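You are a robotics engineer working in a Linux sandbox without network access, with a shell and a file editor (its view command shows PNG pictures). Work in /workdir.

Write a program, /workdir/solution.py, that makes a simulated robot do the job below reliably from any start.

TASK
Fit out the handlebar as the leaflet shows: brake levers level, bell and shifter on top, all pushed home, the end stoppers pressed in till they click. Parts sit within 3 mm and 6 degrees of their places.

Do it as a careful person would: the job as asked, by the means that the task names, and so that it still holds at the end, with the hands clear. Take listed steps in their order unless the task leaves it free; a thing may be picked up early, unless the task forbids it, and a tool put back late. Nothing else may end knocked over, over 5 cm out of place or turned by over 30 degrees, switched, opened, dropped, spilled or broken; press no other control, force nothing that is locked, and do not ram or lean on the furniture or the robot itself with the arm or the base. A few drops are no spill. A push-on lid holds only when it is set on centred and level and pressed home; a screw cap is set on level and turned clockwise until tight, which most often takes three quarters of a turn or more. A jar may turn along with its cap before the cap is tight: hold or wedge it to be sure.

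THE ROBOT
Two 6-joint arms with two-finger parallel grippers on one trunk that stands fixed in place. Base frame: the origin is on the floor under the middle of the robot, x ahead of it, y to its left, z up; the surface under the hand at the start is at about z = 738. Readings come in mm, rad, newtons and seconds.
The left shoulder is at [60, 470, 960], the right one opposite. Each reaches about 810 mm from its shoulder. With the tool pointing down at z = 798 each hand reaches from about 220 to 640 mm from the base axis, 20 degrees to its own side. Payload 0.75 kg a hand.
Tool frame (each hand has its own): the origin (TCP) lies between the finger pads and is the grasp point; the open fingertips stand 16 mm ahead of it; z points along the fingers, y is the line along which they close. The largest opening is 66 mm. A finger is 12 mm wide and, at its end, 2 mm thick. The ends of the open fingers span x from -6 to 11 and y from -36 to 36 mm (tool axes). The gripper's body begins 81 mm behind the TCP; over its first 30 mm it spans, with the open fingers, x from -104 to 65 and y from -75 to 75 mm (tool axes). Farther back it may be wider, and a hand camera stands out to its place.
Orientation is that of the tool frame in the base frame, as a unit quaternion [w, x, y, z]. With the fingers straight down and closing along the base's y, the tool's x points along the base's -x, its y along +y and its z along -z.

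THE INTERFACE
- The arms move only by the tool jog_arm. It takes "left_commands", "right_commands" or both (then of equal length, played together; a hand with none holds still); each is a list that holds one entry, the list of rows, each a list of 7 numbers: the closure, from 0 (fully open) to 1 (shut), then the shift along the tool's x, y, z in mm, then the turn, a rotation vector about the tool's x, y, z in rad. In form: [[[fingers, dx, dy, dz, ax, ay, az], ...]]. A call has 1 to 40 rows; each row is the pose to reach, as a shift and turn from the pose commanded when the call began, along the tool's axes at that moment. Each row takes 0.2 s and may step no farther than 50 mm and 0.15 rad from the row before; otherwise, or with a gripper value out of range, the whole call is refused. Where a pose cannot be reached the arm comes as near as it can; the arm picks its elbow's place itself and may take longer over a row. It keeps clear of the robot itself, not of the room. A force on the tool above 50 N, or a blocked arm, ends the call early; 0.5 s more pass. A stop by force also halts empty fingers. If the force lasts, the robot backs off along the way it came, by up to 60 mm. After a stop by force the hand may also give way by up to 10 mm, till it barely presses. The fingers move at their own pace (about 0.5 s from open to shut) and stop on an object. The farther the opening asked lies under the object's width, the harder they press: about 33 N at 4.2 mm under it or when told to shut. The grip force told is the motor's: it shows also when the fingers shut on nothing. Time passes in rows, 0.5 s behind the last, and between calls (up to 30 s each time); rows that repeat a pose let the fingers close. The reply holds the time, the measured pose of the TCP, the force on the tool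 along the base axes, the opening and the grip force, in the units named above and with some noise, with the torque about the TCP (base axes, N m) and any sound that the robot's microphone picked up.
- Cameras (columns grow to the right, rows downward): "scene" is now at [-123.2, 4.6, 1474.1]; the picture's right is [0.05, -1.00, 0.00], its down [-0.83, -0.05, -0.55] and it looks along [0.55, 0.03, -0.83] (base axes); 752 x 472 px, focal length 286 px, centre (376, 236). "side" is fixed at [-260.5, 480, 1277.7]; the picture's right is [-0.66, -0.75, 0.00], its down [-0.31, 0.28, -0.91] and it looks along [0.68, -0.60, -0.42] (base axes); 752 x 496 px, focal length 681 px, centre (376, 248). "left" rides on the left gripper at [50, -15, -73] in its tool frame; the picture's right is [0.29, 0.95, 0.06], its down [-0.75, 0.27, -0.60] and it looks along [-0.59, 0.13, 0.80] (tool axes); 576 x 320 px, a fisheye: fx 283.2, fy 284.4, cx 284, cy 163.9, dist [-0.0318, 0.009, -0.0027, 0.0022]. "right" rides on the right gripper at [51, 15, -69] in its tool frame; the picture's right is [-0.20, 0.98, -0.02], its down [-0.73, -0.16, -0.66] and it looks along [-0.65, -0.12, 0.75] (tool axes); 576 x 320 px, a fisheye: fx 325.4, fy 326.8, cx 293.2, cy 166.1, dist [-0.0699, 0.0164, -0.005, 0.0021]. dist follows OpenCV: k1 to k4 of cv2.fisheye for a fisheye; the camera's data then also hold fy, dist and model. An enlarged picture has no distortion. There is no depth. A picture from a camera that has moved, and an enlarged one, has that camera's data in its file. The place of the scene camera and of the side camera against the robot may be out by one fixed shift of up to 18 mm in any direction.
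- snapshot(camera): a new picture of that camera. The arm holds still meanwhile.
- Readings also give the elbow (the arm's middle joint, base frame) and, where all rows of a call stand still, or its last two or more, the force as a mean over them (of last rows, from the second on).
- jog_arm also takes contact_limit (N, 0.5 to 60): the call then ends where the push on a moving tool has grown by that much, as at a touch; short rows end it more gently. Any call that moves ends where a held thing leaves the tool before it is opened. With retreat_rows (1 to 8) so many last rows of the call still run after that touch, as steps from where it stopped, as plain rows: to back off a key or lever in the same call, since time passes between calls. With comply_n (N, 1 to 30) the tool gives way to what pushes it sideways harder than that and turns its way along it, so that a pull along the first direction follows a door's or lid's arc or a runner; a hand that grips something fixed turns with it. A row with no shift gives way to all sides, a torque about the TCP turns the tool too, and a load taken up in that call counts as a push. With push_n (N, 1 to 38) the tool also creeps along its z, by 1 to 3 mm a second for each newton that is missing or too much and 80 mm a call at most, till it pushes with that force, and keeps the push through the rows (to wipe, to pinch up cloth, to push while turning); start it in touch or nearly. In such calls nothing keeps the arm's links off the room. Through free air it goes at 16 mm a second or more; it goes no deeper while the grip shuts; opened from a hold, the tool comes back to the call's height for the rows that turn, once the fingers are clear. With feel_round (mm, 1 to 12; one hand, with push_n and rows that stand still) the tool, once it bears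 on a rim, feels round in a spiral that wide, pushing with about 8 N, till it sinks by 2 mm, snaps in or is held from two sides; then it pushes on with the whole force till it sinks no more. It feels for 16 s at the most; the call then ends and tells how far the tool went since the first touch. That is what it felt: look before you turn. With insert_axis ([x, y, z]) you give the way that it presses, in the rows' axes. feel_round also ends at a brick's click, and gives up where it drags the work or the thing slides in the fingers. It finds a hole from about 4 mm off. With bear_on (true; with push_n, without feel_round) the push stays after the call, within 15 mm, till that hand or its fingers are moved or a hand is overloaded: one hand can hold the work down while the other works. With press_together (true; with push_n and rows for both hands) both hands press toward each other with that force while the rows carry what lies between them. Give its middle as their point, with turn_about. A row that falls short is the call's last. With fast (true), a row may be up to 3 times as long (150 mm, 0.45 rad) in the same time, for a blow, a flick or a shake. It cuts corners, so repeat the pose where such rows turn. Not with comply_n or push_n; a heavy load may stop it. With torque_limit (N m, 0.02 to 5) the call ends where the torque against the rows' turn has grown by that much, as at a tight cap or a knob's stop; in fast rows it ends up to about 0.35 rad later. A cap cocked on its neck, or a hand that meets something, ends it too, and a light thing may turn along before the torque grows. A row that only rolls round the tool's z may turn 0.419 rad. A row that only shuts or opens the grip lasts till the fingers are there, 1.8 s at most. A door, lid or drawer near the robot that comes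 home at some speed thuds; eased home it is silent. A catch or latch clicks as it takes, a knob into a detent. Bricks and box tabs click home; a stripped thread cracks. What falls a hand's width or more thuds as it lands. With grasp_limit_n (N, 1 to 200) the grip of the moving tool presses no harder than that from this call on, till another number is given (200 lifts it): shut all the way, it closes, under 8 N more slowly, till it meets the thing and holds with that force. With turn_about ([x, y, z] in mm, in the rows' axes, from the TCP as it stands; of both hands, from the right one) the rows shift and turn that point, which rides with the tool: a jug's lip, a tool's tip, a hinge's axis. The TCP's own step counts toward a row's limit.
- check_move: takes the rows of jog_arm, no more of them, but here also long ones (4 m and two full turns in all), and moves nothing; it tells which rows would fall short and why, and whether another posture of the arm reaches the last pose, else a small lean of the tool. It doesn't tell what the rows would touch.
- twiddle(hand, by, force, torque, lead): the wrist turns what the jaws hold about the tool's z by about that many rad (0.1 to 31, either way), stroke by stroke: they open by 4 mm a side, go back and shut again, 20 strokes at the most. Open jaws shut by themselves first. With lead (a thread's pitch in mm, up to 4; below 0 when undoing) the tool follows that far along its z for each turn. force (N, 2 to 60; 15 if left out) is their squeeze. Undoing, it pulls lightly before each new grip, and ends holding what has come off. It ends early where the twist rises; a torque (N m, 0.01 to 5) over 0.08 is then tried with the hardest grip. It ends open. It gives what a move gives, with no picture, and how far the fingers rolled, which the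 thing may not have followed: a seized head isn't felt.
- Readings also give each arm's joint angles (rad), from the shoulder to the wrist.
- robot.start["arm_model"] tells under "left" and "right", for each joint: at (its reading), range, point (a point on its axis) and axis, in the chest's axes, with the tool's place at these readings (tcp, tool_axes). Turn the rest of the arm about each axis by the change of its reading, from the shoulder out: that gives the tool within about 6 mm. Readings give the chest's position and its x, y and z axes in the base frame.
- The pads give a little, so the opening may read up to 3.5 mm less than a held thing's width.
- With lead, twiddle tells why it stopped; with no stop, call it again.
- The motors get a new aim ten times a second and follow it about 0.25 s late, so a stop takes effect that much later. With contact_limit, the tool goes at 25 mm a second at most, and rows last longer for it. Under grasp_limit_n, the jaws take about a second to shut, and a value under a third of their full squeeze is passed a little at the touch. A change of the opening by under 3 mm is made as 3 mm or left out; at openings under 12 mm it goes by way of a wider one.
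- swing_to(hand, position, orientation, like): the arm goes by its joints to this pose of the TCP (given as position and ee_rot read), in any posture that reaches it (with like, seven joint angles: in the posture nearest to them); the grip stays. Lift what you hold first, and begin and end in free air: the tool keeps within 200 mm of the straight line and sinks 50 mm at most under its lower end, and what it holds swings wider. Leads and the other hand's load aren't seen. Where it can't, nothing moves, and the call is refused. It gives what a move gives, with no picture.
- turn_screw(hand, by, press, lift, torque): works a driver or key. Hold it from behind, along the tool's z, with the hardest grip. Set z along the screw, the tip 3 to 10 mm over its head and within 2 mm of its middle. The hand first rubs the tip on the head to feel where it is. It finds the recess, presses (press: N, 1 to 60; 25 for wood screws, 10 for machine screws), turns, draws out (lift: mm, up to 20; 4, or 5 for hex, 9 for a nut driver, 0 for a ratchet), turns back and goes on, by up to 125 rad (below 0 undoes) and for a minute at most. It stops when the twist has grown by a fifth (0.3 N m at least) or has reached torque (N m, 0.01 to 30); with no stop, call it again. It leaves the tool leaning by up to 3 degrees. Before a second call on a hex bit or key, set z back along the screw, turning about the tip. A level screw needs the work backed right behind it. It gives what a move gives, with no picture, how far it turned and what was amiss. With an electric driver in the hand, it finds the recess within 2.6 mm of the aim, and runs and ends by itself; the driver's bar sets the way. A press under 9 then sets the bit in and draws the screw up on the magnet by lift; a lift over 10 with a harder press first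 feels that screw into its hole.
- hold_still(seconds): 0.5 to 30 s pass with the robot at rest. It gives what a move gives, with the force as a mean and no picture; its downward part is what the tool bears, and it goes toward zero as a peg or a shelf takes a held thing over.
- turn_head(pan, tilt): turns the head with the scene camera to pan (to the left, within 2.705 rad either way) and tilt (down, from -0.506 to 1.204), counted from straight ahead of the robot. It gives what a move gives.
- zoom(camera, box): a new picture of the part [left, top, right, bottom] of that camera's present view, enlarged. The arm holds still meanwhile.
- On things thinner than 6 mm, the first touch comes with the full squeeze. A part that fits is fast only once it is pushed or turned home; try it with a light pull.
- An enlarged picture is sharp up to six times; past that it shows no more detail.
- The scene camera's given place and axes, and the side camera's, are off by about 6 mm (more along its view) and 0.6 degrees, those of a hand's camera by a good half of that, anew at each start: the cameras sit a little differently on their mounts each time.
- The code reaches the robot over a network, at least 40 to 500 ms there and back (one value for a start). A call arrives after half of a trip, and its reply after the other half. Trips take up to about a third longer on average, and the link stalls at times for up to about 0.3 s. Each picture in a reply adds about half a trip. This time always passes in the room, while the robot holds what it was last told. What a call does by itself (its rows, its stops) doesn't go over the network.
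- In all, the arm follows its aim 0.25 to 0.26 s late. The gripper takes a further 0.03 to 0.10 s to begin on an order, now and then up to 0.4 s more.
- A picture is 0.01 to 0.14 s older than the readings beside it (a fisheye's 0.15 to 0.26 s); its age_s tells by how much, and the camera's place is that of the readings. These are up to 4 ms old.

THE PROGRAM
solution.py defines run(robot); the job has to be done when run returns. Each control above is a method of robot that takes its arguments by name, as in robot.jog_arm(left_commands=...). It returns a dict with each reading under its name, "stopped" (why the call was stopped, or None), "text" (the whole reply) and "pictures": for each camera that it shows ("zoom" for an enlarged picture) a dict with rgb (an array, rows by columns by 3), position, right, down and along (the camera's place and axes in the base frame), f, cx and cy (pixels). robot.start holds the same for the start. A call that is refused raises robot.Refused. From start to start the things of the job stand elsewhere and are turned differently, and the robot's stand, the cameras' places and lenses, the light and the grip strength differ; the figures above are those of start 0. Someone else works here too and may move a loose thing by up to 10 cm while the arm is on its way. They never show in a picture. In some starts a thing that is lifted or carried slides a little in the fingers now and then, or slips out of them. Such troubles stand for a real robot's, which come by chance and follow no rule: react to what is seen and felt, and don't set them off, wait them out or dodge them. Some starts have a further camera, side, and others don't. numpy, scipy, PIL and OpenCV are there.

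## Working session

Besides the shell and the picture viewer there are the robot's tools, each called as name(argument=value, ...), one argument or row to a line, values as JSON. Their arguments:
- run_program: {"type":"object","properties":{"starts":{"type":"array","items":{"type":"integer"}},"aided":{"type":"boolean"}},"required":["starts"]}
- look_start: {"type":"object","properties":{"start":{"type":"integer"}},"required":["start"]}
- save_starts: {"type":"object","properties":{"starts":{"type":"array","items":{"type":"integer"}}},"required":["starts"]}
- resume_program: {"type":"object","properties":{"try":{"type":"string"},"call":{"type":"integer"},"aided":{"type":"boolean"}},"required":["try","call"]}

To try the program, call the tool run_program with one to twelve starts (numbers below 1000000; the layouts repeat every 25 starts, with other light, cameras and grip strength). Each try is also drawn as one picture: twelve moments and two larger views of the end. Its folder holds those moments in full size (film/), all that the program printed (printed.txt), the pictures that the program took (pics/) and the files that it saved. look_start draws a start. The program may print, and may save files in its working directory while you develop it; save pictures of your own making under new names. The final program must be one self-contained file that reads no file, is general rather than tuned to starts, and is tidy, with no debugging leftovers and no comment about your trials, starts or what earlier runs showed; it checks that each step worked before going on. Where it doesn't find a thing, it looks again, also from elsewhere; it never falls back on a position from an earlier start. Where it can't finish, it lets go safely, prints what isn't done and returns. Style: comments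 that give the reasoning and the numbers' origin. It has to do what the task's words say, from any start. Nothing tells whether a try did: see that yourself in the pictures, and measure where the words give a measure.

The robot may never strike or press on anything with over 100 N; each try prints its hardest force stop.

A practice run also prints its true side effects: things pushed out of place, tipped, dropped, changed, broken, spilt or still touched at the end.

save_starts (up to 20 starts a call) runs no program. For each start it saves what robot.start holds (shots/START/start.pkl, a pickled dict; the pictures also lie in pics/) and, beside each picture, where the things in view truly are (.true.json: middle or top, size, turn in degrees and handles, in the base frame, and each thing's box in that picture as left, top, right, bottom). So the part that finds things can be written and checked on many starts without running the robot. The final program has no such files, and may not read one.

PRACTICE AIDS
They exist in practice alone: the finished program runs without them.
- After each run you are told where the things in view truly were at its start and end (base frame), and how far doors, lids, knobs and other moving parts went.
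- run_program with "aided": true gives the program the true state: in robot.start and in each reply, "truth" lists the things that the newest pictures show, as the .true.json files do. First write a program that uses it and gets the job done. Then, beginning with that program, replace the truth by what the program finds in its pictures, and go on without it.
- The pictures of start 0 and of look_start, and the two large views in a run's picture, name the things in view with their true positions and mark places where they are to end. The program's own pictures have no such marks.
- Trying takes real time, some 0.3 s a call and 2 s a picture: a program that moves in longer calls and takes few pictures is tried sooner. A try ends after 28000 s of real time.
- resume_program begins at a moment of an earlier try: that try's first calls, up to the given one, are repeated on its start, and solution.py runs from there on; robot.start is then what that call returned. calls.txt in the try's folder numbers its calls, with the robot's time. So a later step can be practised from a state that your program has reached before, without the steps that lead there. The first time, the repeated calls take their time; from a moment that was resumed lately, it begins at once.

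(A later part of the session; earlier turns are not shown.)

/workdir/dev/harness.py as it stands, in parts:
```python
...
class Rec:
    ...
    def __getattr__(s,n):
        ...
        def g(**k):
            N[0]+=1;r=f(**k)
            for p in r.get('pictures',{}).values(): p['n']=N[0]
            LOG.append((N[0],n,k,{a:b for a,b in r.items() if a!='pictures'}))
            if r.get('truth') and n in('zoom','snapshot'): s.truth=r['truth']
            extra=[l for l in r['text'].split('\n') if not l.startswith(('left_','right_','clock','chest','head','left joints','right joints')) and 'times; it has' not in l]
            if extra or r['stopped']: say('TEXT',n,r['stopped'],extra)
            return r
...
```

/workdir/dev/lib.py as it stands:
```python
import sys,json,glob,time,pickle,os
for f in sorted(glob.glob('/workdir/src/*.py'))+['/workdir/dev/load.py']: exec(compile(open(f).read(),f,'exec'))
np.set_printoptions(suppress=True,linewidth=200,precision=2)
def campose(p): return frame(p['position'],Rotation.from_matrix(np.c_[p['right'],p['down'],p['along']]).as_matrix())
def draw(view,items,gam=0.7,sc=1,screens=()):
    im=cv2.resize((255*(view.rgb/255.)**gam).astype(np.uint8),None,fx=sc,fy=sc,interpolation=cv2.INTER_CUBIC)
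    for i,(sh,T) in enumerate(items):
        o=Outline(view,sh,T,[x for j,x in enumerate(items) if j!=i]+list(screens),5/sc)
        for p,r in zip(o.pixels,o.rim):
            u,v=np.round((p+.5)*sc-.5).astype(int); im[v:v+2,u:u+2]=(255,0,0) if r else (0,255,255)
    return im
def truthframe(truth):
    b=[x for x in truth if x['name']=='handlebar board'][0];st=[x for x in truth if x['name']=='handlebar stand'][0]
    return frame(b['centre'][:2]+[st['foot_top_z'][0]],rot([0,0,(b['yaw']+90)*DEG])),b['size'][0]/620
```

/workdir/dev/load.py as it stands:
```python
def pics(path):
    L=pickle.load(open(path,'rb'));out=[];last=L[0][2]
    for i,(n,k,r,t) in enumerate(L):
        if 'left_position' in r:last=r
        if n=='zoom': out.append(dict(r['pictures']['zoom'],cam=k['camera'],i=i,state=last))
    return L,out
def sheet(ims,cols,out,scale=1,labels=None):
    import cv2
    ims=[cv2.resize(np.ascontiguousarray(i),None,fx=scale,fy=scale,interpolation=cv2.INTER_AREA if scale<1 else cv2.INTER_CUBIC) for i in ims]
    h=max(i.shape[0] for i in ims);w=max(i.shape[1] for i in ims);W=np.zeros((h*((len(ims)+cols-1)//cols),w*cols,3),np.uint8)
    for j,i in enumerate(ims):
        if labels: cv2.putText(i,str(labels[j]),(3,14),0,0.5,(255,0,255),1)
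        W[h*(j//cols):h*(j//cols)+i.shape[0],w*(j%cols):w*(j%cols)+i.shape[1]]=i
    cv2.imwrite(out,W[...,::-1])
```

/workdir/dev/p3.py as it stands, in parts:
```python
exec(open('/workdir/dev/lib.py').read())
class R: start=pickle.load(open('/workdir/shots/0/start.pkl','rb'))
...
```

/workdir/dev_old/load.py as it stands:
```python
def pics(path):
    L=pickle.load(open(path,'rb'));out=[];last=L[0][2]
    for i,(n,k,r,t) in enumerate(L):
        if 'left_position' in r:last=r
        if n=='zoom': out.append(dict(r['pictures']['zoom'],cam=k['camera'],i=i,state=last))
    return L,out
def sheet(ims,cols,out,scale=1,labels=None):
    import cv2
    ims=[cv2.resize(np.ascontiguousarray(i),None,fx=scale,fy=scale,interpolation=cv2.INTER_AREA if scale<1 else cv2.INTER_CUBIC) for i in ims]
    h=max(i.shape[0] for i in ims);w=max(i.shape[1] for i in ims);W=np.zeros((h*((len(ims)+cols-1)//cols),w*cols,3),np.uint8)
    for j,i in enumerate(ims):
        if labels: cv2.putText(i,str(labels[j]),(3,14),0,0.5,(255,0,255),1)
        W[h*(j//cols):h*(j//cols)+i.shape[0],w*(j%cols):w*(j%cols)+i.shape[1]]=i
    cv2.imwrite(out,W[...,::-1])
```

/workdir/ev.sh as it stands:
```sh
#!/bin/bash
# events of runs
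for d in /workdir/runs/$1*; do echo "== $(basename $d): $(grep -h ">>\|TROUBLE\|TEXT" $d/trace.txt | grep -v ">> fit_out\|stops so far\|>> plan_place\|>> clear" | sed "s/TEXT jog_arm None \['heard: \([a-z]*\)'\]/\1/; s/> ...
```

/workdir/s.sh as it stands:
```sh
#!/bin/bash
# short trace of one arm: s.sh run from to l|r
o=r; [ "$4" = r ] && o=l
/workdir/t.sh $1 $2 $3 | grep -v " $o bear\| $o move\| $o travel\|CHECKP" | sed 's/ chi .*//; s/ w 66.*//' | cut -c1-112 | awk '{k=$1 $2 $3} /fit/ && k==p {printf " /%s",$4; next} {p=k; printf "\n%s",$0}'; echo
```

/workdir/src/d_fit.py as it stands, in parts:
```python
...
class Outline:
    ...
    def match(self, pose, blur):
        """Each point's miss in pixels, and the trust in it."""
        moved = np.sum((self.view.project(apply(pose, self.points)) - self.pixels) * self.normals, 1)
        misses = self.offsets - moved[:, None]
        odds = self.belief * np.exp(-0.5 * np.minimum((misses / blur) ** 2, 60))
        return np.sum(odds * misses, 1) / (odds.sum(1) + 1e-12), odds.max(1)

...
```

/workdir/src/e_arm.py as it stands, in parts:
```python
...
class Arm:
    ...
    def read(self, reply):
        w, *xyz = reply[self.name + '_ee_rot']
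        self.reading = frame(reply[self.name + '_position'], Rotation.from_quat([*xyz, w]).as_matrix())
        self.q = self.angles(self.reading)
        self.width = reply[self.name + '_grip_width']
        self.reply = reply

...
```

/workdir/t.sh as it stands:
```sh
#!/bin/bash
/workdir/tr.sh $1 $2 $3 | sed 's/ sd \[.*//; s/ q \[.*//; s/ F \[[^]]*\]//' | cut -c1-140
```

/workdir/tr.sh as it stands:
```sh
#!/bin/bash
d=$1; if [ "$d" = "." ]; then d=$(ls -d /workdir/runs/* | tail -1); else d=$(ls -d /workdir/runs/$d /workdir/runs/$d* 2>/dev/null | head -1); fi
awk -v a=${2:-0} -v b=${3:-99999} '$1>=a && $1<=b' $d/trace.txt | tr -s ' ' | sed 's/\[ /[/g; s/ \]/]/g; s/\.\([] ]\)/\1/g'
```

resume_program(
  try="031_start46",
  call=134,
)

```text
start 46: the program ran to its end; ended at 595 s after 119 calls; force stops 0; side effects: none; picture: runs/033_start46/film.png
truly, at the start (base frame, mm): grip collar middle [344.0, 127.0, 784.0], turned -7.0 degrees; handlebar grip middle [355.0, 225.0, 784.0], turned 173.0 degrees; grip collar middle [318.0, -97.0, 784.0], turned -7.0 degrees; handlebar grip middle [307.0, -195.0, 784.0], turned 173.0 degrees; brake lever middle [457.0, 191.0, 788.0], turned -2.0 degrees; bicycle bell middle [405.0, 72.0, 790.0], turned -7.0 degrees; bar end stopper middle [336.0, 57.0, 784.0], turned -7.0 degrees; brake lever middle [414.0, -186.0, 788.0], turned -11.0 degrees; thumb shifter middle [392.0, -78.0, 786.0], turned -18.0 degrees; bar end stopper middle [326.0, -28.0, 784.0], turned -7.0 degrees; handlebar stand middle [513.0, -6.0, 831.0], turned -97.0 degrees; handlebar board middle [443.0, 2.0, 763.0], turned -97.0 degrees
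truly, at the end (base frame, mm): grip collar middle [346.0, 128.0, 784.0], turned -6.0 degrees; handlebar grip middle [358.0, 227.0, 784.0], turned 174.0 degrees; grip collar middle [321.0, -96.0, 784.0], turned -6.0 degrees; handlebar grip middle [310.0, -194.0, 784.0], turned 174.0 degrees; brake lever middle [577.0, 112.0, 877.0], turned -8.0 degrees; bicycle bell middle [407.0, 74.0, 790.0], turned -6.0 degrees; bar end stopper middle [338.0, 59.0, 784.0], turned -7.0 degrees; brake lever middle [543.0, -132.0, 878.0], turned -8.0 degrees; thumb shifter middle [395.0, -76.0, 786.0], turned -18.0 degrees; bar end stopper middle [329.0, -26.0, 784.0], turned -6.0 degrees; handlebar stand middle [515.0, -4.0, 831.0], turned -98.0 degrees; handlebar board middle [446.0, 4.0, 763.0], turned -96.0 degrees; rusty bearing middle [700.0, 178.0, 772.0], turned 83.0 degrees; yellow cycling jersey middle [484.0, -510.0, 783.0], its own corners (two of the hem, then the upper outer ends) [[501.0, -572.0, 750.0], [460.0, -517.0, 750.0], [507.0, -406.0, 750.0], [525.0, -490.0, 749.0]], the middle of its top edge [507.0, -497.0, 825.0], 17% lying open; scrap tray middle [772.0, 264.0, 761.0], turned -130.0 degrees; handlebar leaflet middle [770.0, -165.0, 872.0], turned -90.0 degrees
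right lever, attempt 1: this grasp does not push it home
right lever True 253
```

resume_program(
  try="031_start32",
  call=390,
)

```text
start 32: the program ran to its end; ended at 1100 s after 109 calls; force stops 0; side effects: none; picture: runs/034_start32/film.png
truly, at the start (base frame, mm): grip collar middle [293.0, 24.0, 776.0], turned 0.0 degrees; handlebar grip middle [293.0, 125.0, 776.0], turned -180.0 degrees; grip collar middle [293.0, -208.0, 776.0], turned 0.0 degrees; handlebar grip middle [294.0, -310.0, 776.0], turned -180.0 degrees; brake lever middle [412.0, 98.0, 779.0], turned 6.0 degrees; bicycle bell middle [362.0, -25.0, 782.0], turned 0.0 degrees; bar end stopper middle [293.0, -48.0, 776.0], turned 0.0 degrees; brake lever middle [401.0, -287.0, 780.0], turned -4.0 degrees; thumb shifter middle [355.0, -160.0, 778.0], turned 0.0 degrees; bar end stopper middle [293.0, -136.0, 776.0], turned 0.0 degrees; handlebar stand middle [482.0, -92.0, 824.0], turned -90.0 degrees; handlebar board middle [409.0, -92.0, 755.0], turned -90.0 degrees; rusty bearing middle [644.0, 113.0, 763.0], turned 90.0 degrees; handlebar leaflet middle [748.0, -172.0, 875.0], turned -93.0 degrees
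truly, at the end (base frame, mm): grip collar middle [504.0, 27.0, 871.0], turned 0.0 degrees; handlebar grip middle [504.0, 84.0, 871.0], turned 180.0 degrees; grip collar middle [504.0, -214.0, 871.0], turned 0.0 degrees; handlebar grip middle [504.0, -271.0, 871.0], turned 180.0 degrees; brake lever middle [532.0, 32.0, 872.0], turned 0.0 degrees; bicycle bell middle [500.0, 14.0, 883.0], turned 0.0 degrees; bar end stopper middle [504.0, 132.0, 872.0], turned 0.0 degrees; brake lever middle [531.0, -220.0, 872.0], turned 0.0 degrees; thumb shifter middle [493.0, -202.0, 878.0], turned 0.0 degrees; bar end stopper middle [296.0, -137.0, 776.0], turned 0.0 degrees; handlebar stand middle [485.0, -94.0, 824.0], turned -90.0 degrees; handlebar board middle [412.0, -93.0, 755.0], turned -90.0 degrees; rusty bearing middle [644.0, 113.0, 763.0], turned 90.0 degrees; yellow cycling jersey middle [508.0, -596.0, 774.0], its own corners (two of the hem, then the upper outer ends) [[533.0, -656.0, 741.0], [486.0, -606.0, 741.0], [519.0, -490.0, 741.0], [548.0, -572.0, 740.0]], the middle of its top edge [530.0, -580.0, 816.0], 17% lying open; scrap tray middle [700.0, 245.0, 752.0], turned -90.0 degrees; handlebar leaflet middle [748.0, -172.0, 875.0], turned -93.0 degrees
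left stopper True 499
```

resume_program(
  try="031_start48",
  call=326,
)

```text
start 48: the program ran to its end; ended at 856 s after 78 calls; force stops 0; side effects: none; picture: runs/035_start48/film.png
truly, at the start (base frame, mm): grip collar middle [292.0, 227.0, 769.0], turned 9.0 degrees; handlebar grip middle [277.0, 329.0, 769.0], turned -171.0 degrees; grip collar middle [327.0, -5.0, 769.0], turned 9.0 degrees; handlebar grip middle [342.0, -107.0, 769.0], turned -171.0 degrees; brake lever middle [388.0, 323.0, 773.0], turned 13.0 degrees; bicycle bell middle [368.0, 189.0, 775.0], turned 9.0 degrees; bar end stopper middle [303.0, 155.0, 769.0], turned 9.0 degrees; brake lever middle [447.0, -68.0, 773.0], turned 5.0 degrees; thumb shifter middle [381.0, 53.0, 770.0], turned 9.0 degrees; bar end stopper middle [316.0, 67.0, 769.0], turned 9.0 degrees; handlebar stand middle [499.0, 140.0, 818.0], turned -81.0 degrees; handlebar board middle [426.0, 129.0, 747.0], turned -81.0 degrees
truly, at the end (base frame, mm): grip collar middle [499.0, 263.0, 865.0], turned 9.0 degrees; handlebar grip middle [490.0, 320.0, 866.0], turned -171.0 degrees; grip collar middle [536.0, 22.0, 866.0], turned 9.0 degrees; handlebar grip middle [545.0, -35.0, 866.0], turned -171.0 degrees; brake lever middle [525.0, 273.0, 866.0], turned 9.0 degrees; bicycle bell middle [496.0, 250.0, 877.0], turned 9.0 degrees; bar end stopper middle [303.0, 155.0, 769.0], turned 9.0 degrees; brake lever middle [565.0, 20.0, 866.0], turned 9.0 degrees; thumb shifter middle [523.0, 33.0, 873.0], turned 9.0 degrees; bar end stopper middle [316.0, 67.0, 769.0], turned 9.0 degrees; handlebar stand middle [498.0, 140.0, 818.0], turned -81.0 degrees; handlebar board middle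 [426.0, 129.0, 747.0], turned -81.0 degrees; yellow cycling jersey middle [598.0, -355.0, 767.0], its own corners (two of the hem, then the upper outer ends) [[632.0, -410.0, 733.0], [578.0, -368.0, 733.0], [593.0, -249.0, 733.0], [634.0, -325.0, 733.0]], the middle of its top edge [617.0, -336.0, 809.0], 17% lying open; rusty bearing middle [628.0, 366.0, 755.0], turned 99.0 degrees; scrap tray middle [612.0, 470.0, 745.0], turned -90.0 degrees; handlebar leaflet middle [796.0, 91.0, 869.0], turned -97.0 degrees
right grip, attempt 1: the fingers did not shut on it squarely
right grip, attempt 2: the fingers did not shut on it squarely
right grip True 404
```

```bash
cd /workdir && for r in 032 033 034 035; do ./ev.sh $r 42; done; for r in 032_start26 033_start46; do grep "r bear\|PART right lever" runs/$r/trace.txt | grep -A1 "bear \[0 1[1-9] \|bear \[0 2[0-9] " | grep -v "^--" | sed 's/ err .* P / P /; s/ F \[.*\] w/ w/; s/ axis.*roll/ roll/; s/PART right lever//; s/  */ /g' | cut -c1-80 | paste - - | head -24; echo; done
```

```text
== 032_start26: 132 find r.lever;136 inspect r.lever;140 r.lever;165 wiggle r.lever;195 TROUBLE mount stopped in row 4 (r.hand;197 set_down r.lever;208 find r.lever;212 inspect r.lever;216 r.lever;238 TROUBLE mount the handlebar is not to ;238 set_down r.lever;249 find r.lever;253 inspect r.lever;257 r.lever;309 TROUBLE mount this grasp does not push;311 set_down r.lever;322 calibrate;348 find r.lever;356 inspect r.lever;360 r.lever;389 wiggle r.lever;
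== 033_start46: 134 find r.lever;138 inspect r.lever;142 r.lever;186 TROUBLE mount this grasp does not push;188 set_down r.lever;199 find r.lever;203 inspect r.lever;207 r.lever;228 wiggle r.lever;231 wiggle r.lever;234 wiggle r.lever;244 snap;
== 034_start32: 390 find l.stopper;394 inspect l.stopper;398 inspect l.stopper;402 inspect l.stopper;406 inspect l.stopper;406 inspect l.stopper;410 inspect l.stopper;414 inspect l.stopper;414 inspect l.stopper;421 inspect l.stopper;425 inspect l.stopper;429 inspect l.stopper;433 inspect l.stopper;437 inspect l.stopper;437 inspect l.stopper;441 inspect l.stopper;448 inspect l.stopper;452 l.stopper;472 wiggle l.stopper;488 snap;
== 035_start48: 326 find r.grip;330 inspect r.grip;334 r.grip;342 TROUBLE mount the fingers did not shut;346 find r.grip;350 inspect r.grip;354 r.grip;361 TROUBLE mount the fingers did not shut;365 find r.grip;369 inspect r.grip;373 r.grip;
```

```bash
cd /workdir && cat > pr.sh <<'E'
#!/bin/bash
# presses of one arm: pr.sh run from to l|r
/workdir/t.sh $1 $2 $3 | grep " $4 bear\| $4 move\|PART\|TEXT\|TROUB" | sed 's/ err .* P / P /; s/ axis.*roll/ roll/; s/PART [a-z]* [a-z]*/part/; s/ [lr] bear//; s/ w .*//' | cut -c1-70 | awk '/part/{printf "  |%s",$0;next}{printf "\n%s",$0}'; echo
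E
chmod +x pr.sh; ./pr.sh 032_start26 172 196 r;  ./pr.sh 032_start26 292 305 r; ./pr.sh 032_start26 392 414 r; ./pr.sh 033_start46 170 183 r; ./pr.sh 033_start46 232 246 r
```

```text
  |172 part [0.4 -188.3 -0.7] roll 0.5
173 r move at [121.9 -143.7 128.3] P [-2 -0 2]  |174 part [0.5 -143.3 -0.6] roll 0.3
175 r move at [122.2 -100.5 128] P [-1 0 3]  |176 part [0.5 -101.2 -0.3] roll 0.4
177 [0 2 0] at [122.2 -99.1 128.9] P [-1 2 -2]
178 [0 5 0] at [121.9 -96.9 128.8] P [-2 4 -1]
180 [0 8 0] at [122.2 -96.5 128.7] P [-5 5 3]  |181 part [0.5 -96.1 -0] roll 0.1
183 [0 11 0] at [121.9 -95.7 128.7] P [-4 9 4]  |184 part [0.6 -95.6 -0.1] roll 0.1
186 [0 14 0] at [122.5 -95.6 128.7] P [-5 12 3]  |187 part [0.7 -95.5 -0.2] roll -0.1
189 [0 17 0] at [122.9 -95.1 128.8] P [-3 16 1]  |190 part [0.5 -95.3 -0] roll -0.0
192 [0 20 0] at [122.8 -95.2 129] P [-7 17 3]  |193 part [0.5 -95.2 -0] roll -0.2
195 TEXT jog_arm stopped in row 4 (right hand): the force on the tool 
195 TROUBLE mount stopped in row 4 (right hand): the force on the tool
196 TEXT jog_arm None ['heard: pop', 'stops so far: 1, the hardest at 
196 r move at [119.7 -282.3 111.7] P [9 5 -15]

292 TEXT jog_arm None ['stops so far: 1, the hardest at 50 N']
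292 [0 2 0] at [96.5 -97.3 124.6] P [2 3 -5]
293 TEXT jog_arm None ['stops so far: 1, the hardest at 50 N']
293 [0 5 0] at [96.4 -94.4 124.5] P [-6 1 5]
294 TEXT jog_arm None ['stops so far: 1, the hardest at 50 N']
295 TEXT jog_arm None ['stops so far: 1, the hardest at 50 N']
295 [0 8 0] at [96.8 -94.4 124.1] P [-8 4 5]  |296 part [0.3 -94.9 -0.5] roll 1.0
297 TEXT jog_arm None ['stops so far: 1, the hardest at 50 N']
298 TEXT jog_arm None ['stops so far: 1, the hardest at 50 N']
298 [0 11 0] at [97.7 -93.4 124] P [-7 7 3]  |299 part [0.4 -95.1 -0.5] roll 1.1
300 TEXT jog_arm None ['stops so far: 1, the hardest at 50 N']
301 TEXT jog_arm None ['stops so far: 1, the hardest at 50 N']
301 [0 14 0] at [97.4 -91.7 123.6] P [-11 7 4]  |302 part [0.3 -95 -0.6] roll 1.3
303 TEXT jog_arm None ['stops so far: 1, the hardest at 50 N']
304 TEXT jog_arm None ['stops so far: 1, the hardest at 50 N']
304 [0 17 0] at [95.6 -84.1 125] P [-15 5 8]  |305 part [0.1 -94.7 -0.3] roll 1.6
  |392 part [0.3 -100.8 -0.5] roll -0.5
393 TEXT jog_arm None ['stops so far: 1, the hardest at 50 N']
393 [0 2 0] at [122.5 -99.6 128.8] P [0 2 -1]
394 TEXT jog_arm None ['stops so far: 1, the hardest at 50 N']
394 [0 5 0] at [122.2 -97.6 128.9] P [-5 2 2]
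395 TEXT jog_arm None ['stops so far: 1, the hardest at 50 N']
396 TEXT jog_arm None ['stops so far: 1, the hardest at 50 N']
396 [0 8 0] at [122.8 -95.7 128.8] P [-5 5 2]  |397 part [0.5 -95.4 -0.2] roll -1.0
398 TEXT jog_arm None ['stops so far: 1, the hardest at 50 N']
399 TEXT jog_arm None ['stops so far: 1, the hardest at 50 N']
399 [0 11 0] at [123.3 -95.3 128.8] P [-5 9 4]  |400 part [0.6 -95 -0.2] roll -0.7
401 TEXT jog_arm None ['stops so far: 1, the hardest at 50 N']
402 TEXT jog_arm None ['heard: snap', 'stops so far: 1, the hardest at
402 [0 14 0] at [123.6 -94.7 129] P [-7 11 4]
403 TEXT jog_arm None ['stops so far: 1, the hardest at 50 N']
403 [0 6 0] at [123.7 -94.6 129.1] P [-3 5 1]
404 TEXT jog_arm None ['stops so far: 1, the hardest at 50 N']
405 TEXT jog_arm None ['stops so far: 1, the hardest at 50 N']
405 [0 0 0] at [123.7 -94.5 129] P [1 1 -2]
406 TEXT jog_arm None ['stops so far: 1, the hardest at 50 N']  |407 part [-0.1 -94 -0.1] roll -0.6
408 TEXT jog_arm None ['stops so far: 1, the hardest at 50 N']
409 TEXT jog_arm None ['stops so far: 1, the hardest at 50 N']
409 r move at [95.3 -94.4 169.5] P [-4 -2 -1]  |410 part [-0.2 -94.4 0.2] roll -0.5
411 TEXT jog_arm None ['stops so far: 1, the hardest at 50 N']
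412 TEXT jog_arm None ['stops so far: 1, the hardest at 50 N']
413 TEXT jog_arm None ['stops so far: 1, the hardest at 50 N']
414 TEXT jog_arm None ['stops so far: 1, the hardest at 50 N']

170 r move at [120.2 -103.9 128.6] P [-3 -1 3]  |171 part [0.5 -104 -0] roll 0.0
172 [0 2 0] at [120.2 -104.2 128.4] P [2 4 -2]
173 [0 5 0] at [120.4 -103.8 128.4] P [0 6 0]
175 [0 8 0] at [120.7 -103.6 128] P [-1 8 0]  |176 part [0.6 -103.6 -0.1] roll 0.0
178 [0 11 0] at [120.7 -103.6 128.2] P [-2 11 1]  |179 part [0.6 -103.5 -0.1] roll -0.1
181 [0 14 0] at [120.6 -102.7 128.6] P [-3 12 3]  |182 part [0.5 -102.6 -0] roll -1.2
183 [0 6 0] at [120.7 -102.6 128.8] P [-3 5 2]

233 r move at [119 -237.7 128.3] P [-1 0 -1]  |234 part [0.3 -247.6 -0.4] roll -0.2
236 r move at [118.7 -239.6 128.3] P [-2 -0 4]  |237 part [1.2 -238.9 -0.6] roll -0.5
238 r move at [119.8 -225.8 128] P [-3 -1 -0]  |239 part [0.2 -228.3 -0.3] roll 0.1
240 r move at [119.5 -192.3 127.8] P [1 1 -2]  |241 part [0.1 -191.9 -0.5] roll -0.0
242 r move at [119.7 -146.4 128.4] P [0 1 -2]  |243 part [0.1 -146.2 -0.2] roll -0.2
244 TEXT jog_arm None ['heard: snap']
244 r move at [128.9 -118.5 128.5] P [0 10 1]  |245 part [0 -94 0] roll -1.7  |246 part [0.2 -94.1 -0.1] roll -1.8
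```

```bash
cd /workdir && sed -i "s/if not l.startswith(('left_'/if not l.startswith(('stops so far','left_'/" dev/harness.py; grep "^195 \|^1[89][0-9] r bear" runs/032_start26/trace.txt | sed 's/ at .* P / P /' | cut -c1-420 | grep -v TROUB; ./s.sh 033_start46 222 246 r | grep -v "fit lever\|PART" | cut -c1-100;  ./s.sh 035_start48 330 343 r
```

```text
180 r bear [0. 8. 0.] P [-5.  5.  3.] F [-16. -28.   1.] w 16.5
183 r bear [ 0. 11.  0.] P [-4.  9.  4.] F [-12. -26.   3.] w 16.5
186 r bear [ 0. 14.  0.] P [-5. 12.  3.] F [-17. -35.   3.] w 16.5
189 r bear [ 0. 17.  0.] P [-3. 16.  1.] F [-19. -41.   3.] w 16.5
192 r bear [ 0. 20.  0.] P [-7. 17.  3.] F [-16. -42.   2.] w 16.5
195 TEXT jog_arm stopped in row 4 (right hand): the force on the tool passed its limit at 50 N (the readings are from after the stop); the commanded pose is now the measured one ['heard: snap', 'stops so far: 1, the hardest at 50 N', 'stopped in row 4 (right hand): the force on the tool passed its limit at 50 N (the readings are from after the stop); the commanded pose is now the measured one']
195 >> clear right lever

222 r travel at [118.7 -278.6 127.6] err [-0.5 -1 -1.1] [0.1 0.1 -0.3] P [4 1 -4] w 16.3
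223 fit stand 0.72 n60 [-5.8 0.4 1.4] [0.1 0 -1.5]
224 r move at [119.6 -256.4 127.9] err [0.4 1.1 -0.9] [-0.1 0.1 0.4] P [-3 -1 5] w 16.3
225 fit stand 0.63 n71 [0.1 0.2 0.2] [0 -0 -0.1]
226 r move at [118.9 -250.1 127.7] err [-0.3 0.4 -1] [0.2 0.3 -0.4] P [-1 0 4] w 16.3
227 r move at [119.2 -240.3 128.4] err [-0 -1.7 -0.2] [0.1 0.1 -0.1] P [-4 -1 5] w 16.3
228 fit stand 0.51 n37 [-0.2 -0.1 0.2] [-0 -0 0] /0.58
228 >> wiggle right lever
229 r wiggle at [119.7 -242.2 128.3] err [0.3 -0.3 -0.3] [-0.1 -0 -0.2] P [1 1 -2] w 16.3
230 r move at [119.3 -238.2 128] err [-0 0.4 -0.6] [-0.1 -0 0.2] P [-3 -1 1] w 16.3
231 fit stand 0.47 n34 [0.4 0.3 0.2] [-0 -0 -0.3] /0.54
231 >> wiggle right lever
232 r wiggle at [118.7 -242.1 127.7] err [-0.5 -0.5 -0.9] [-0 0.1 -0] P [-0 0 1] w 16.3
233 r move at [119 -237.7 128.3] err [-0.2 0.8 -0.3] [-0.2 -0 0] P [-1 0 -1] w 16.3
234 fit stand 0.57 n41 [-0.2 -0 -0] [-0 0 -0.1] /0.62
234 >> wiggle right lever
235 r wiggle at [118.3 -242.1 128.1] err [-1 -0.3 -0.5] [0.2 0.4 -0.1] P [-1 0 5] w 16.3
236 r move at [118.7 -239.6 128.3] err [-0.6 -0.9 -0.3] [-0 0.1 -0.1] P [-2 -0 4] w 16.3
237 fit stand 0.62 n45 [0.2 0.4 0] [-0 0 -0.5]
238 r move at [119.8 -225.8 128] err [0.7 -1.6 -0.6] [-0.1 -0.2 -0.1] P [-3 -1 -0] w 16.3
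239 fit stand 0.71 n60 [0.1 2.8 0] [-0 -0 -0]
240 r move at [119.5 -192.3 127.8] err [-0.2 1.2 -0.5] [-0.2 0 -0.2] P [1 1 -2] w 16.3
241 fit stand 0.63 n89 [0.6 0.1 -0.3] [-0.1 -0 -0.2]
242 r move at [119.7 -146.4 128.4] err [-0 0.5 0.5] [-0.2 -0 -0.1] P [0 1 -2] w 16.3
243 fit stand 0.55 n86 [-0 -0.1 0.1] [-0 0 0] /0.56
244 TEXT jog_arm None ['heard: snap']
244 r move at [128.9 -118.5 128.5] err [9.3 -17.1 0.2] [-1.9 0.4 -1.3] P [0 10 1] w 16.5
245 fit stand 0.25 n46 [-0.9 -0.4 1.3] [-0.2 0.1 0.2] /0.78
246 fit stand 0.77 n121 [0 0.1 -0] [-0 0 0]

330 fit grip 0.56 n25 [0.2 -0.7 -0] [-2.4 0 1] /0.56 /0.52 /0.52
330 >> inspect right grip
331 r travel at [-134 -290.7 86] err [0.9 -0.7 2.1] [0.3 -0.3 -0.3] P [1 1 -6] w 65.7
332 fit grip 0.59 n65 [-0.5 -0.4 1.6] [-1.4 0.1 -0.6] /0.58 /0.63 /0.64
333 r travel at [-135.7 -294.9 188.2] err [-0.8 -4.9 -1.8] [-0.2 0 -0] P [-4 -2 11] w 65.7
334 r travel at [-29.8 -259.6 199.6] err [0.2 0.4 -0.4] [-0.1 -0.3 0.1] P [-2 -1 2] w 65.7
334 >> mount right grip
335 r travel at [-110.4 -297.1 52.8] err [1.8 0.5 0.7] [0.2 -0.2 -0.1] P [1 1 -9] w 47.6
336 fit grip 0.40 n54 [1.7 -4.6 -1.6] [-2.4 -0 0.5] /0.45
336 PART right grip [-190.1 -295.1 -111] axis [-57.3 -0.6] roll -93.4
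337 r move at [-83.3 -292.7 24.4] err [1.6 2.6 -0.6] [0.2 -0.1 -0.2] P [2 0 -4] w 47.6
338 fit grip 0.41 n58 [-3.4 -1 -1.4] [-0.9 0 -0.6] /0.43
338 PART right grip [-190.2 -289.6 -101.7] axis [57.1 5] roll 66.4
339 r move at [-87 -290.6 30.2] err [-1.3 -0.8 -3.8] [-0.2 0.4 0] P [1 1 0] w 47.6
340 r move at [-86.2 -290.3 32.2] err [-0.4 -0.6 -1.7] [-0.1 0.2 0] P [-1 -0 4] w 47.6
341 r move at [-84.3 -288.9 17.2] err [-0.1 0.4 0.1] [-0.1 -0.1 -0.1] P [2 1 -4] w 47.6
342 TROUBLE mount the fingers did not shut on it squarely
342 >> clear right grip
343 r move at [-87.1 -289.6 62.3] err [-0 -0.4 -0.1] [-0 0.1 -0.3] P [-2 -0 8] w 0.0
```

```bash
cd /workdir && cat ov.py | head -30; python ov.py 035_start48 330 338 0.6 4; cp v/o.png v/o1.png; python ov.py 033_start46 205 239 0.45 6; ./s.sh 033_start46 207 223 r | grep "fit" | cut -c1-100
```

```text
import sys,pickle,glob,cv2,numpy as np,os
# usage: ov.py run first last [scale cols]
run=sys.argv[1]
if run=='.': run=sorted(glob.glob('/workdir/runs/*'))[-1]
elif not os.path.isdir(run): run=sorted(glob.glob('/workdir/runs/'+run+'*'))[0]
a,b=int(sys.argv[2]),int(sys.argv[3]);sc=float(sys.argv[4]) if len(sys.argv)>4 else .6;cols=int(sys.argv[5]) if len(sys.argv)>5 else 5
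L,F=pickle.load(open(run+'/log.pkl','rb'));ims=[]
files=sorted((int(os.path.basename(f).split('_')[0]),f) for f in glob.glob(run+'/pics/*.png'))
zs=[l[0] for l in L if l[1] in('zoom','snapshot')];files=files[-len(zs):]
for n,(m,f) in zip(zs,files):
    if not a<=n<=b: continue
    im=cv2.imread(f);im=(255*(im/255.)**.7).astype(np.uint8);im=cv2.resize(im,None,fx=sc,fy=sc,interpolation=cv2.INTER_AREA if sc<1 else cv2.INTER_CUBIC);t=str(n)
    for k,x in enumerate([x for x in F if x[0]==n]):
        t+=' %.2f'%x[2]
        if len(sys.argv)>6: continue
        for u,v in np.round((x[1]+.5)*sc-.5).astype(int): im[v:v+1+(sc>.9),u:u+1+(sc>.9)]=[(0,0,255),(0,255,0),(255,0,255),(255,255,0)][k%4]
    cv2.putText(im,t,(3,14),0,.5,(255,0,255),2);ims.append(im)
h=max(i.shape[0] for i in ims);w=max(i.shape[1] for i in ims);cols=min(cols,len(ims));W=np.zeros((h*((len(ims)+cols-1)//cols),w*cols,3),np.uint8)
for j,i in enumerate(ims): W[h*(j//cols):h*(j//cols)+i.shape[0],w*(j%cols):w*(j%cols)+i.shape[1]]=i
cv2.imwrite('/workdir/v/o.png',W)
209 fit lever 0.72 n132 [1 -1.6 1.1] [-0.2 0.4 0.4] /0.70
211 fit stand 0.61 n303 [-1.5 2.6 -0] [0.1 -0.2 -2.4] /0.61
216 fit lever 0.70 n119 [-0.2 -0.1 0.1] [-0 0.1 0.1] /0.62
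221 fit lever 0.77 n109 [4.5 0 0.5] [-0.1 0 0.7] /0.60
223 fit stand 0.72 n60 [-5.8 0.4 1.4] [0.1 0 -1.5]
223 fit lever 0.80 n109 [0 -0 0] [-0.1 0.1 -0.1] /0.80
```

View /workdir/v/o1.png

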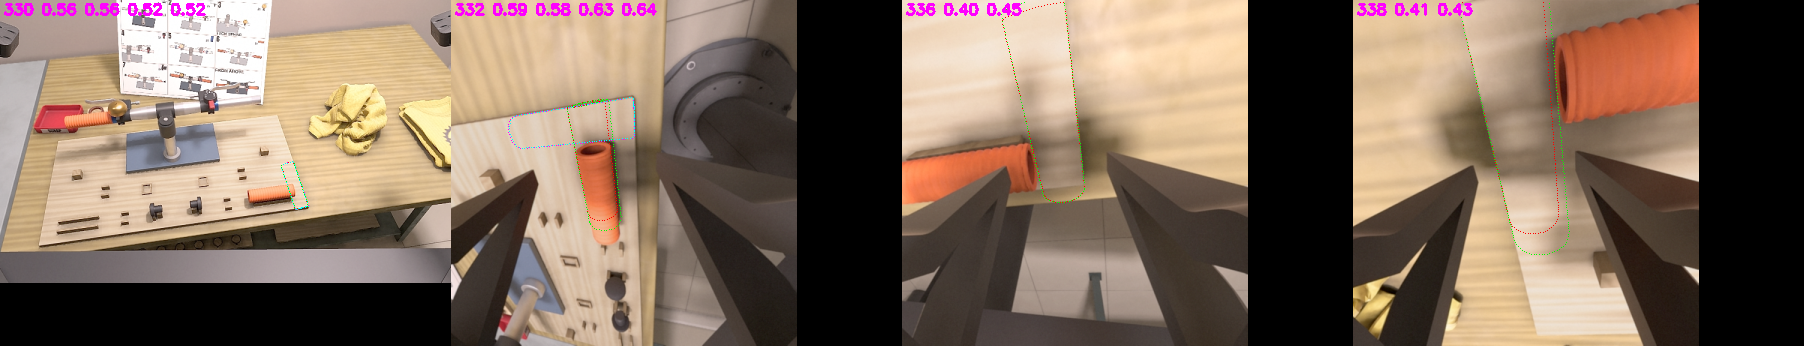

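View /workdir/v/o.png

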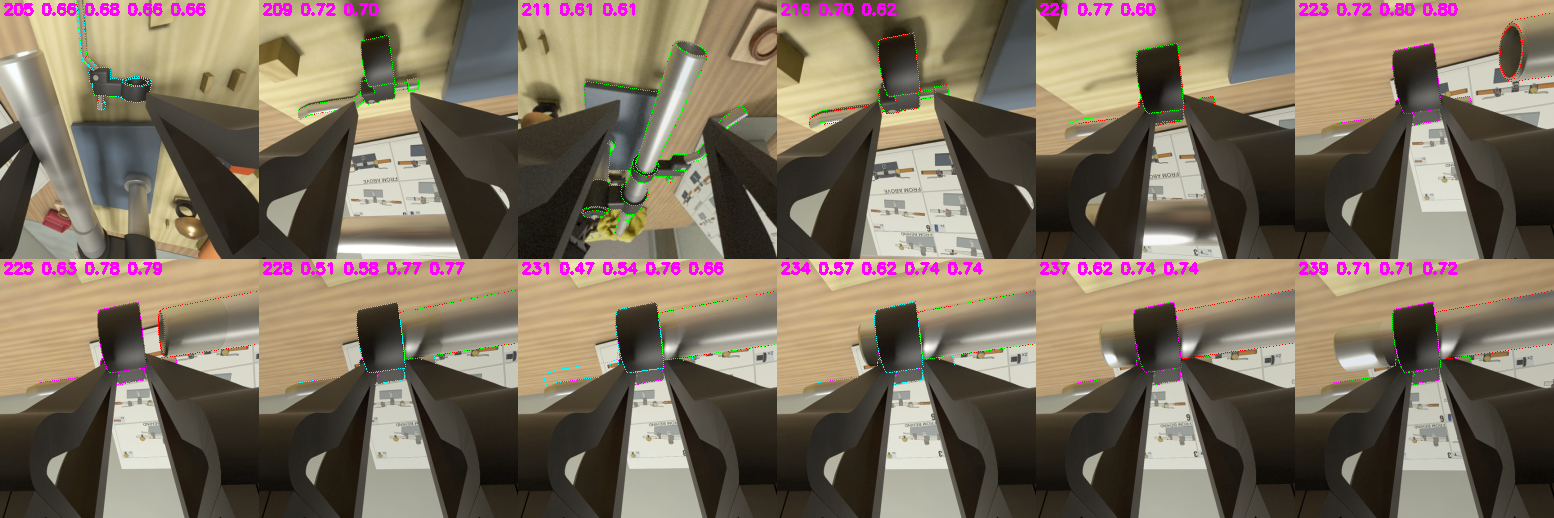

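```bash
cd /workdir && python ov.py 034_start32 394 396 1 2; cp v/o.png v/o1.png; ./s.sh 034_start32 390 454 l | grep "fit\|PART" | cut -c1-100 | head -40; cat > dev/w1.py <<'E'
exec(open('/workdir/dev/lib.py').read())
import re
for r in sorted(glob.glob('/workdir/runs/0[23]*')):
    if not os.path.exists(r+'/trace.txt'): continue
    prev=None
    for l in open(r+'/trace.txt'):
        m=re.match(r'(\d+) +fit stand (\S+) n(\d+) \[([^]]*)\] \[([^]]*)\]',l)
        if not m: continue
        c=(int(m[1]),float(m[2]),int(m[3]),np.array(m[4].split(),float))
        if prev and prev[0]==c[0] and c[1]>prev[1]+0.04 and c[1]>.38:
            me=lambda c:c[2]*(1-.33/max(c[1],.01))
            print(r[14:].replace('_start','/'),c[0],'%.2f>%.2f m%d>%d dy%.0f'%(prev[1],c[1],me(prev),me(c),c[3][1]),end='; ')
        prev=c
E
python dev/w1.py
```

```text
390 >> fit_out left stopper
394 fit stopper 0.27 n6 [0.1 0.2 0.1] [-2.4 -0 0.4] /0.36 /0.32 /0.33 /0.49 /0.39 /0.44 /0.52
396 fit stopper 0.33 n17 [-0.1 -0.2 -1.4] [-0.2 0.2 0.9] /0.27 /0.32 /0.34
398 fit stopper 0.33 n6 [-0.4 -0.4 0.1] [-1.2 -0.2 0.4] /0.34 /0.37 /0.41
400 fit stopper 0.34 n14 [0.6 -0.6 0.7] [-2.3 -0.3 2.9] /0.33 /0.36 /0.35
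402 fit stopper 0.33 n6 [-0.6 0.9 -0.1] [2.5 0 -2.6] /0.45 /0.46 /0.48
404 fit stopper 0.35 n17 [0.5 0 -0.5] [-0.7 -0.1 -1.2] /0.26 /0.28 /0.38
406 fit stopper 0.31 n6 [1 -0.3 -0] [-2.6 -0.1 -2.9] /0.23 /0.36 /0.45
406 fit stopper 0.23 n5 [-0.5 -1.6 -0.1] [-3.7 0.1 -0.3] /0.42 /0.45 /0.49
408 fit stopper 0.39 n19 [-0.8 -0.2 -1.5] [-0.5 -0 -1.5] /0.36 /0.37 /0.40
410 fit stopper 0.38 n6 [0 -0.2 -0.5] [-1.4 0.1 -0.2] /0.39 /0.41 /0.46
412 fit stopper 0.29 n13 [0.2 -0.3 -0.2] [1.3 1.3 3.4] /0.30 /0.36 /0.29
414 fit stopper 0.59 n4 [0.3 -0.5 -0.1] [0.5 0 1] /0.44 /0.00 /0.42
414 fit stopper 0.43 n8 [-0.2 -0.2 -0] [-2 0 -0.6] /0.35 /0.29 /0.45
416 fit stopper 0.28 n14 [-1 0.7 0.2] [0.9 -0.1 -5] /0.31 /0.31 /0.34
418 fit stopper 0.00 n0 [0 0 0] [-0 0 0] /0.00 /0.28 /0.29
421 fit stopper 0.00 n0 [0 -0 -0] [-0 -0 0] /0.00 /0.33 /0.26 /0.36 /0.00 /0.31 /0.45
423 fit stopper 0.33 n17 [-0.5 -0.7 -0.6] [2.1 1.5 3.4] /0.24 /0.36 /0.35
425 fit stopper 0.33 n6 [0.1 -0.1 0] [-2.6 -0.1 -2] /0.19 /0.28 /0.00 /0.34 /0.00 /0.18 /0.41
427 fit stopper 0.15 n6 [-0.2 -0.4 -0.1] [-0.7 -0.2 -1.6] /0.17 /0.16 /0.17
429 fit stopper 0.28 n4 [0.9 -0 -0.2] [1.9 -0.1 0.1] /0.39 /0.35 /0.41
431 fit stopper 0.24 n15 [0.1 1.3 -1.4] [-2.5 -5.3 0.6] /0.31 /0.22 /0.24
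433 fit stopper 0.30 n4 [-0.5 -0.5 -0.1] [0.5 0 -0.4] /0.00 /0.42 /0.55
435 fit stopper 0.27 n13 [0.1 0 0.2] [-0.6 -0.7 0.9] /0.31 /0.35 /0.39
437 fit stopper 0.32 n4 [0.5 0.6 0.6] [0.3 0.1 0.9] /0.00 /0.00 /0.00 /0.36 /0.35 /0.35 /0.39
437 fit stopper 0.30 n5 [0.1 0.5 0.6] [-0.2 0.3 0.2] /0.30 /0.00 /0.43
439 fit stopper 0.33 n17 [-0.4 -0.1 0.6] [0.9 0.1 -1.8] /0.36 /0.34 /0.36
441 fit stopper 0.00 n0 [0 -0 -0] [-0 0 0] /0.45 /0.40 /0.43
443 fit stopper 0.25 n13 [-0 -2.4 -0.4] [-7 -0.3 -5.1] /0.28 /0.26 /0.28
448 fit stopper 0.00 n0 [0 0 -0] [0 -0 -0] /0.00 /0.56 /0.61
450 fit stopper 0.39 n20 [-0.3 0.7 0.2] [0.1 0.4 0.1] /0.45 /0.45 /0.72
454 fit stopper 0.83 n59 [-0.4 -0 2.3] [-0.3 0 -0.1] /0.83
454 PART left stopper [-216.9 52.7 -100.2] axis [0.4 -0.6] roll 0.5
021/18 687 0.39>0.50 m5>15 dy5; 021/18 747 0.38>0.47 m4>12 dy5; 024/16 243 0.59>0.64 m87>106 dy4; 024/16 397 0.59>0.68 m6>8 dy4; 024/18 396 0.46>0.55 m11>19 dy4; 026/1 50 0.58>0.74 m15>26 dy-0; 029/11 109 0.19>0.79 m-32>104 dy1; 029/11 112 0.22>0.76 m-25>97 dy2; 029/11 115 0.22>0.78 m-26>103 dy1; 029/3 45 0.60>0.66 m22>26 dy-1; 031/43 139 0.35>0.68 m1>27 dy2; 031/48 234 0.53>0.58 m69>85 dy4; 032/26 236 0.24>0.41 m-3>1 dy8; 032/26 261 0.19>0.72 m-68>196 dy-10; 032/26 278 0.59>0.75 m41>68 dy-18; 032/26 364 0.29>0.66 m-19>167 dy-10; 032/26 376 0.32>0.74 m0>29 dy-6; 032/26 389 0.57>0.78 m41>77 dy8; 033/46 228 0.51>0.58 m13>24 dy7; 033/46 231 0.47>0.54 m10>16 dy10; 033/46 234 0.57>0.62 m17>28 dy10; 033/46 245 0.25>0.78 m-14>73 dy-27; 
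```

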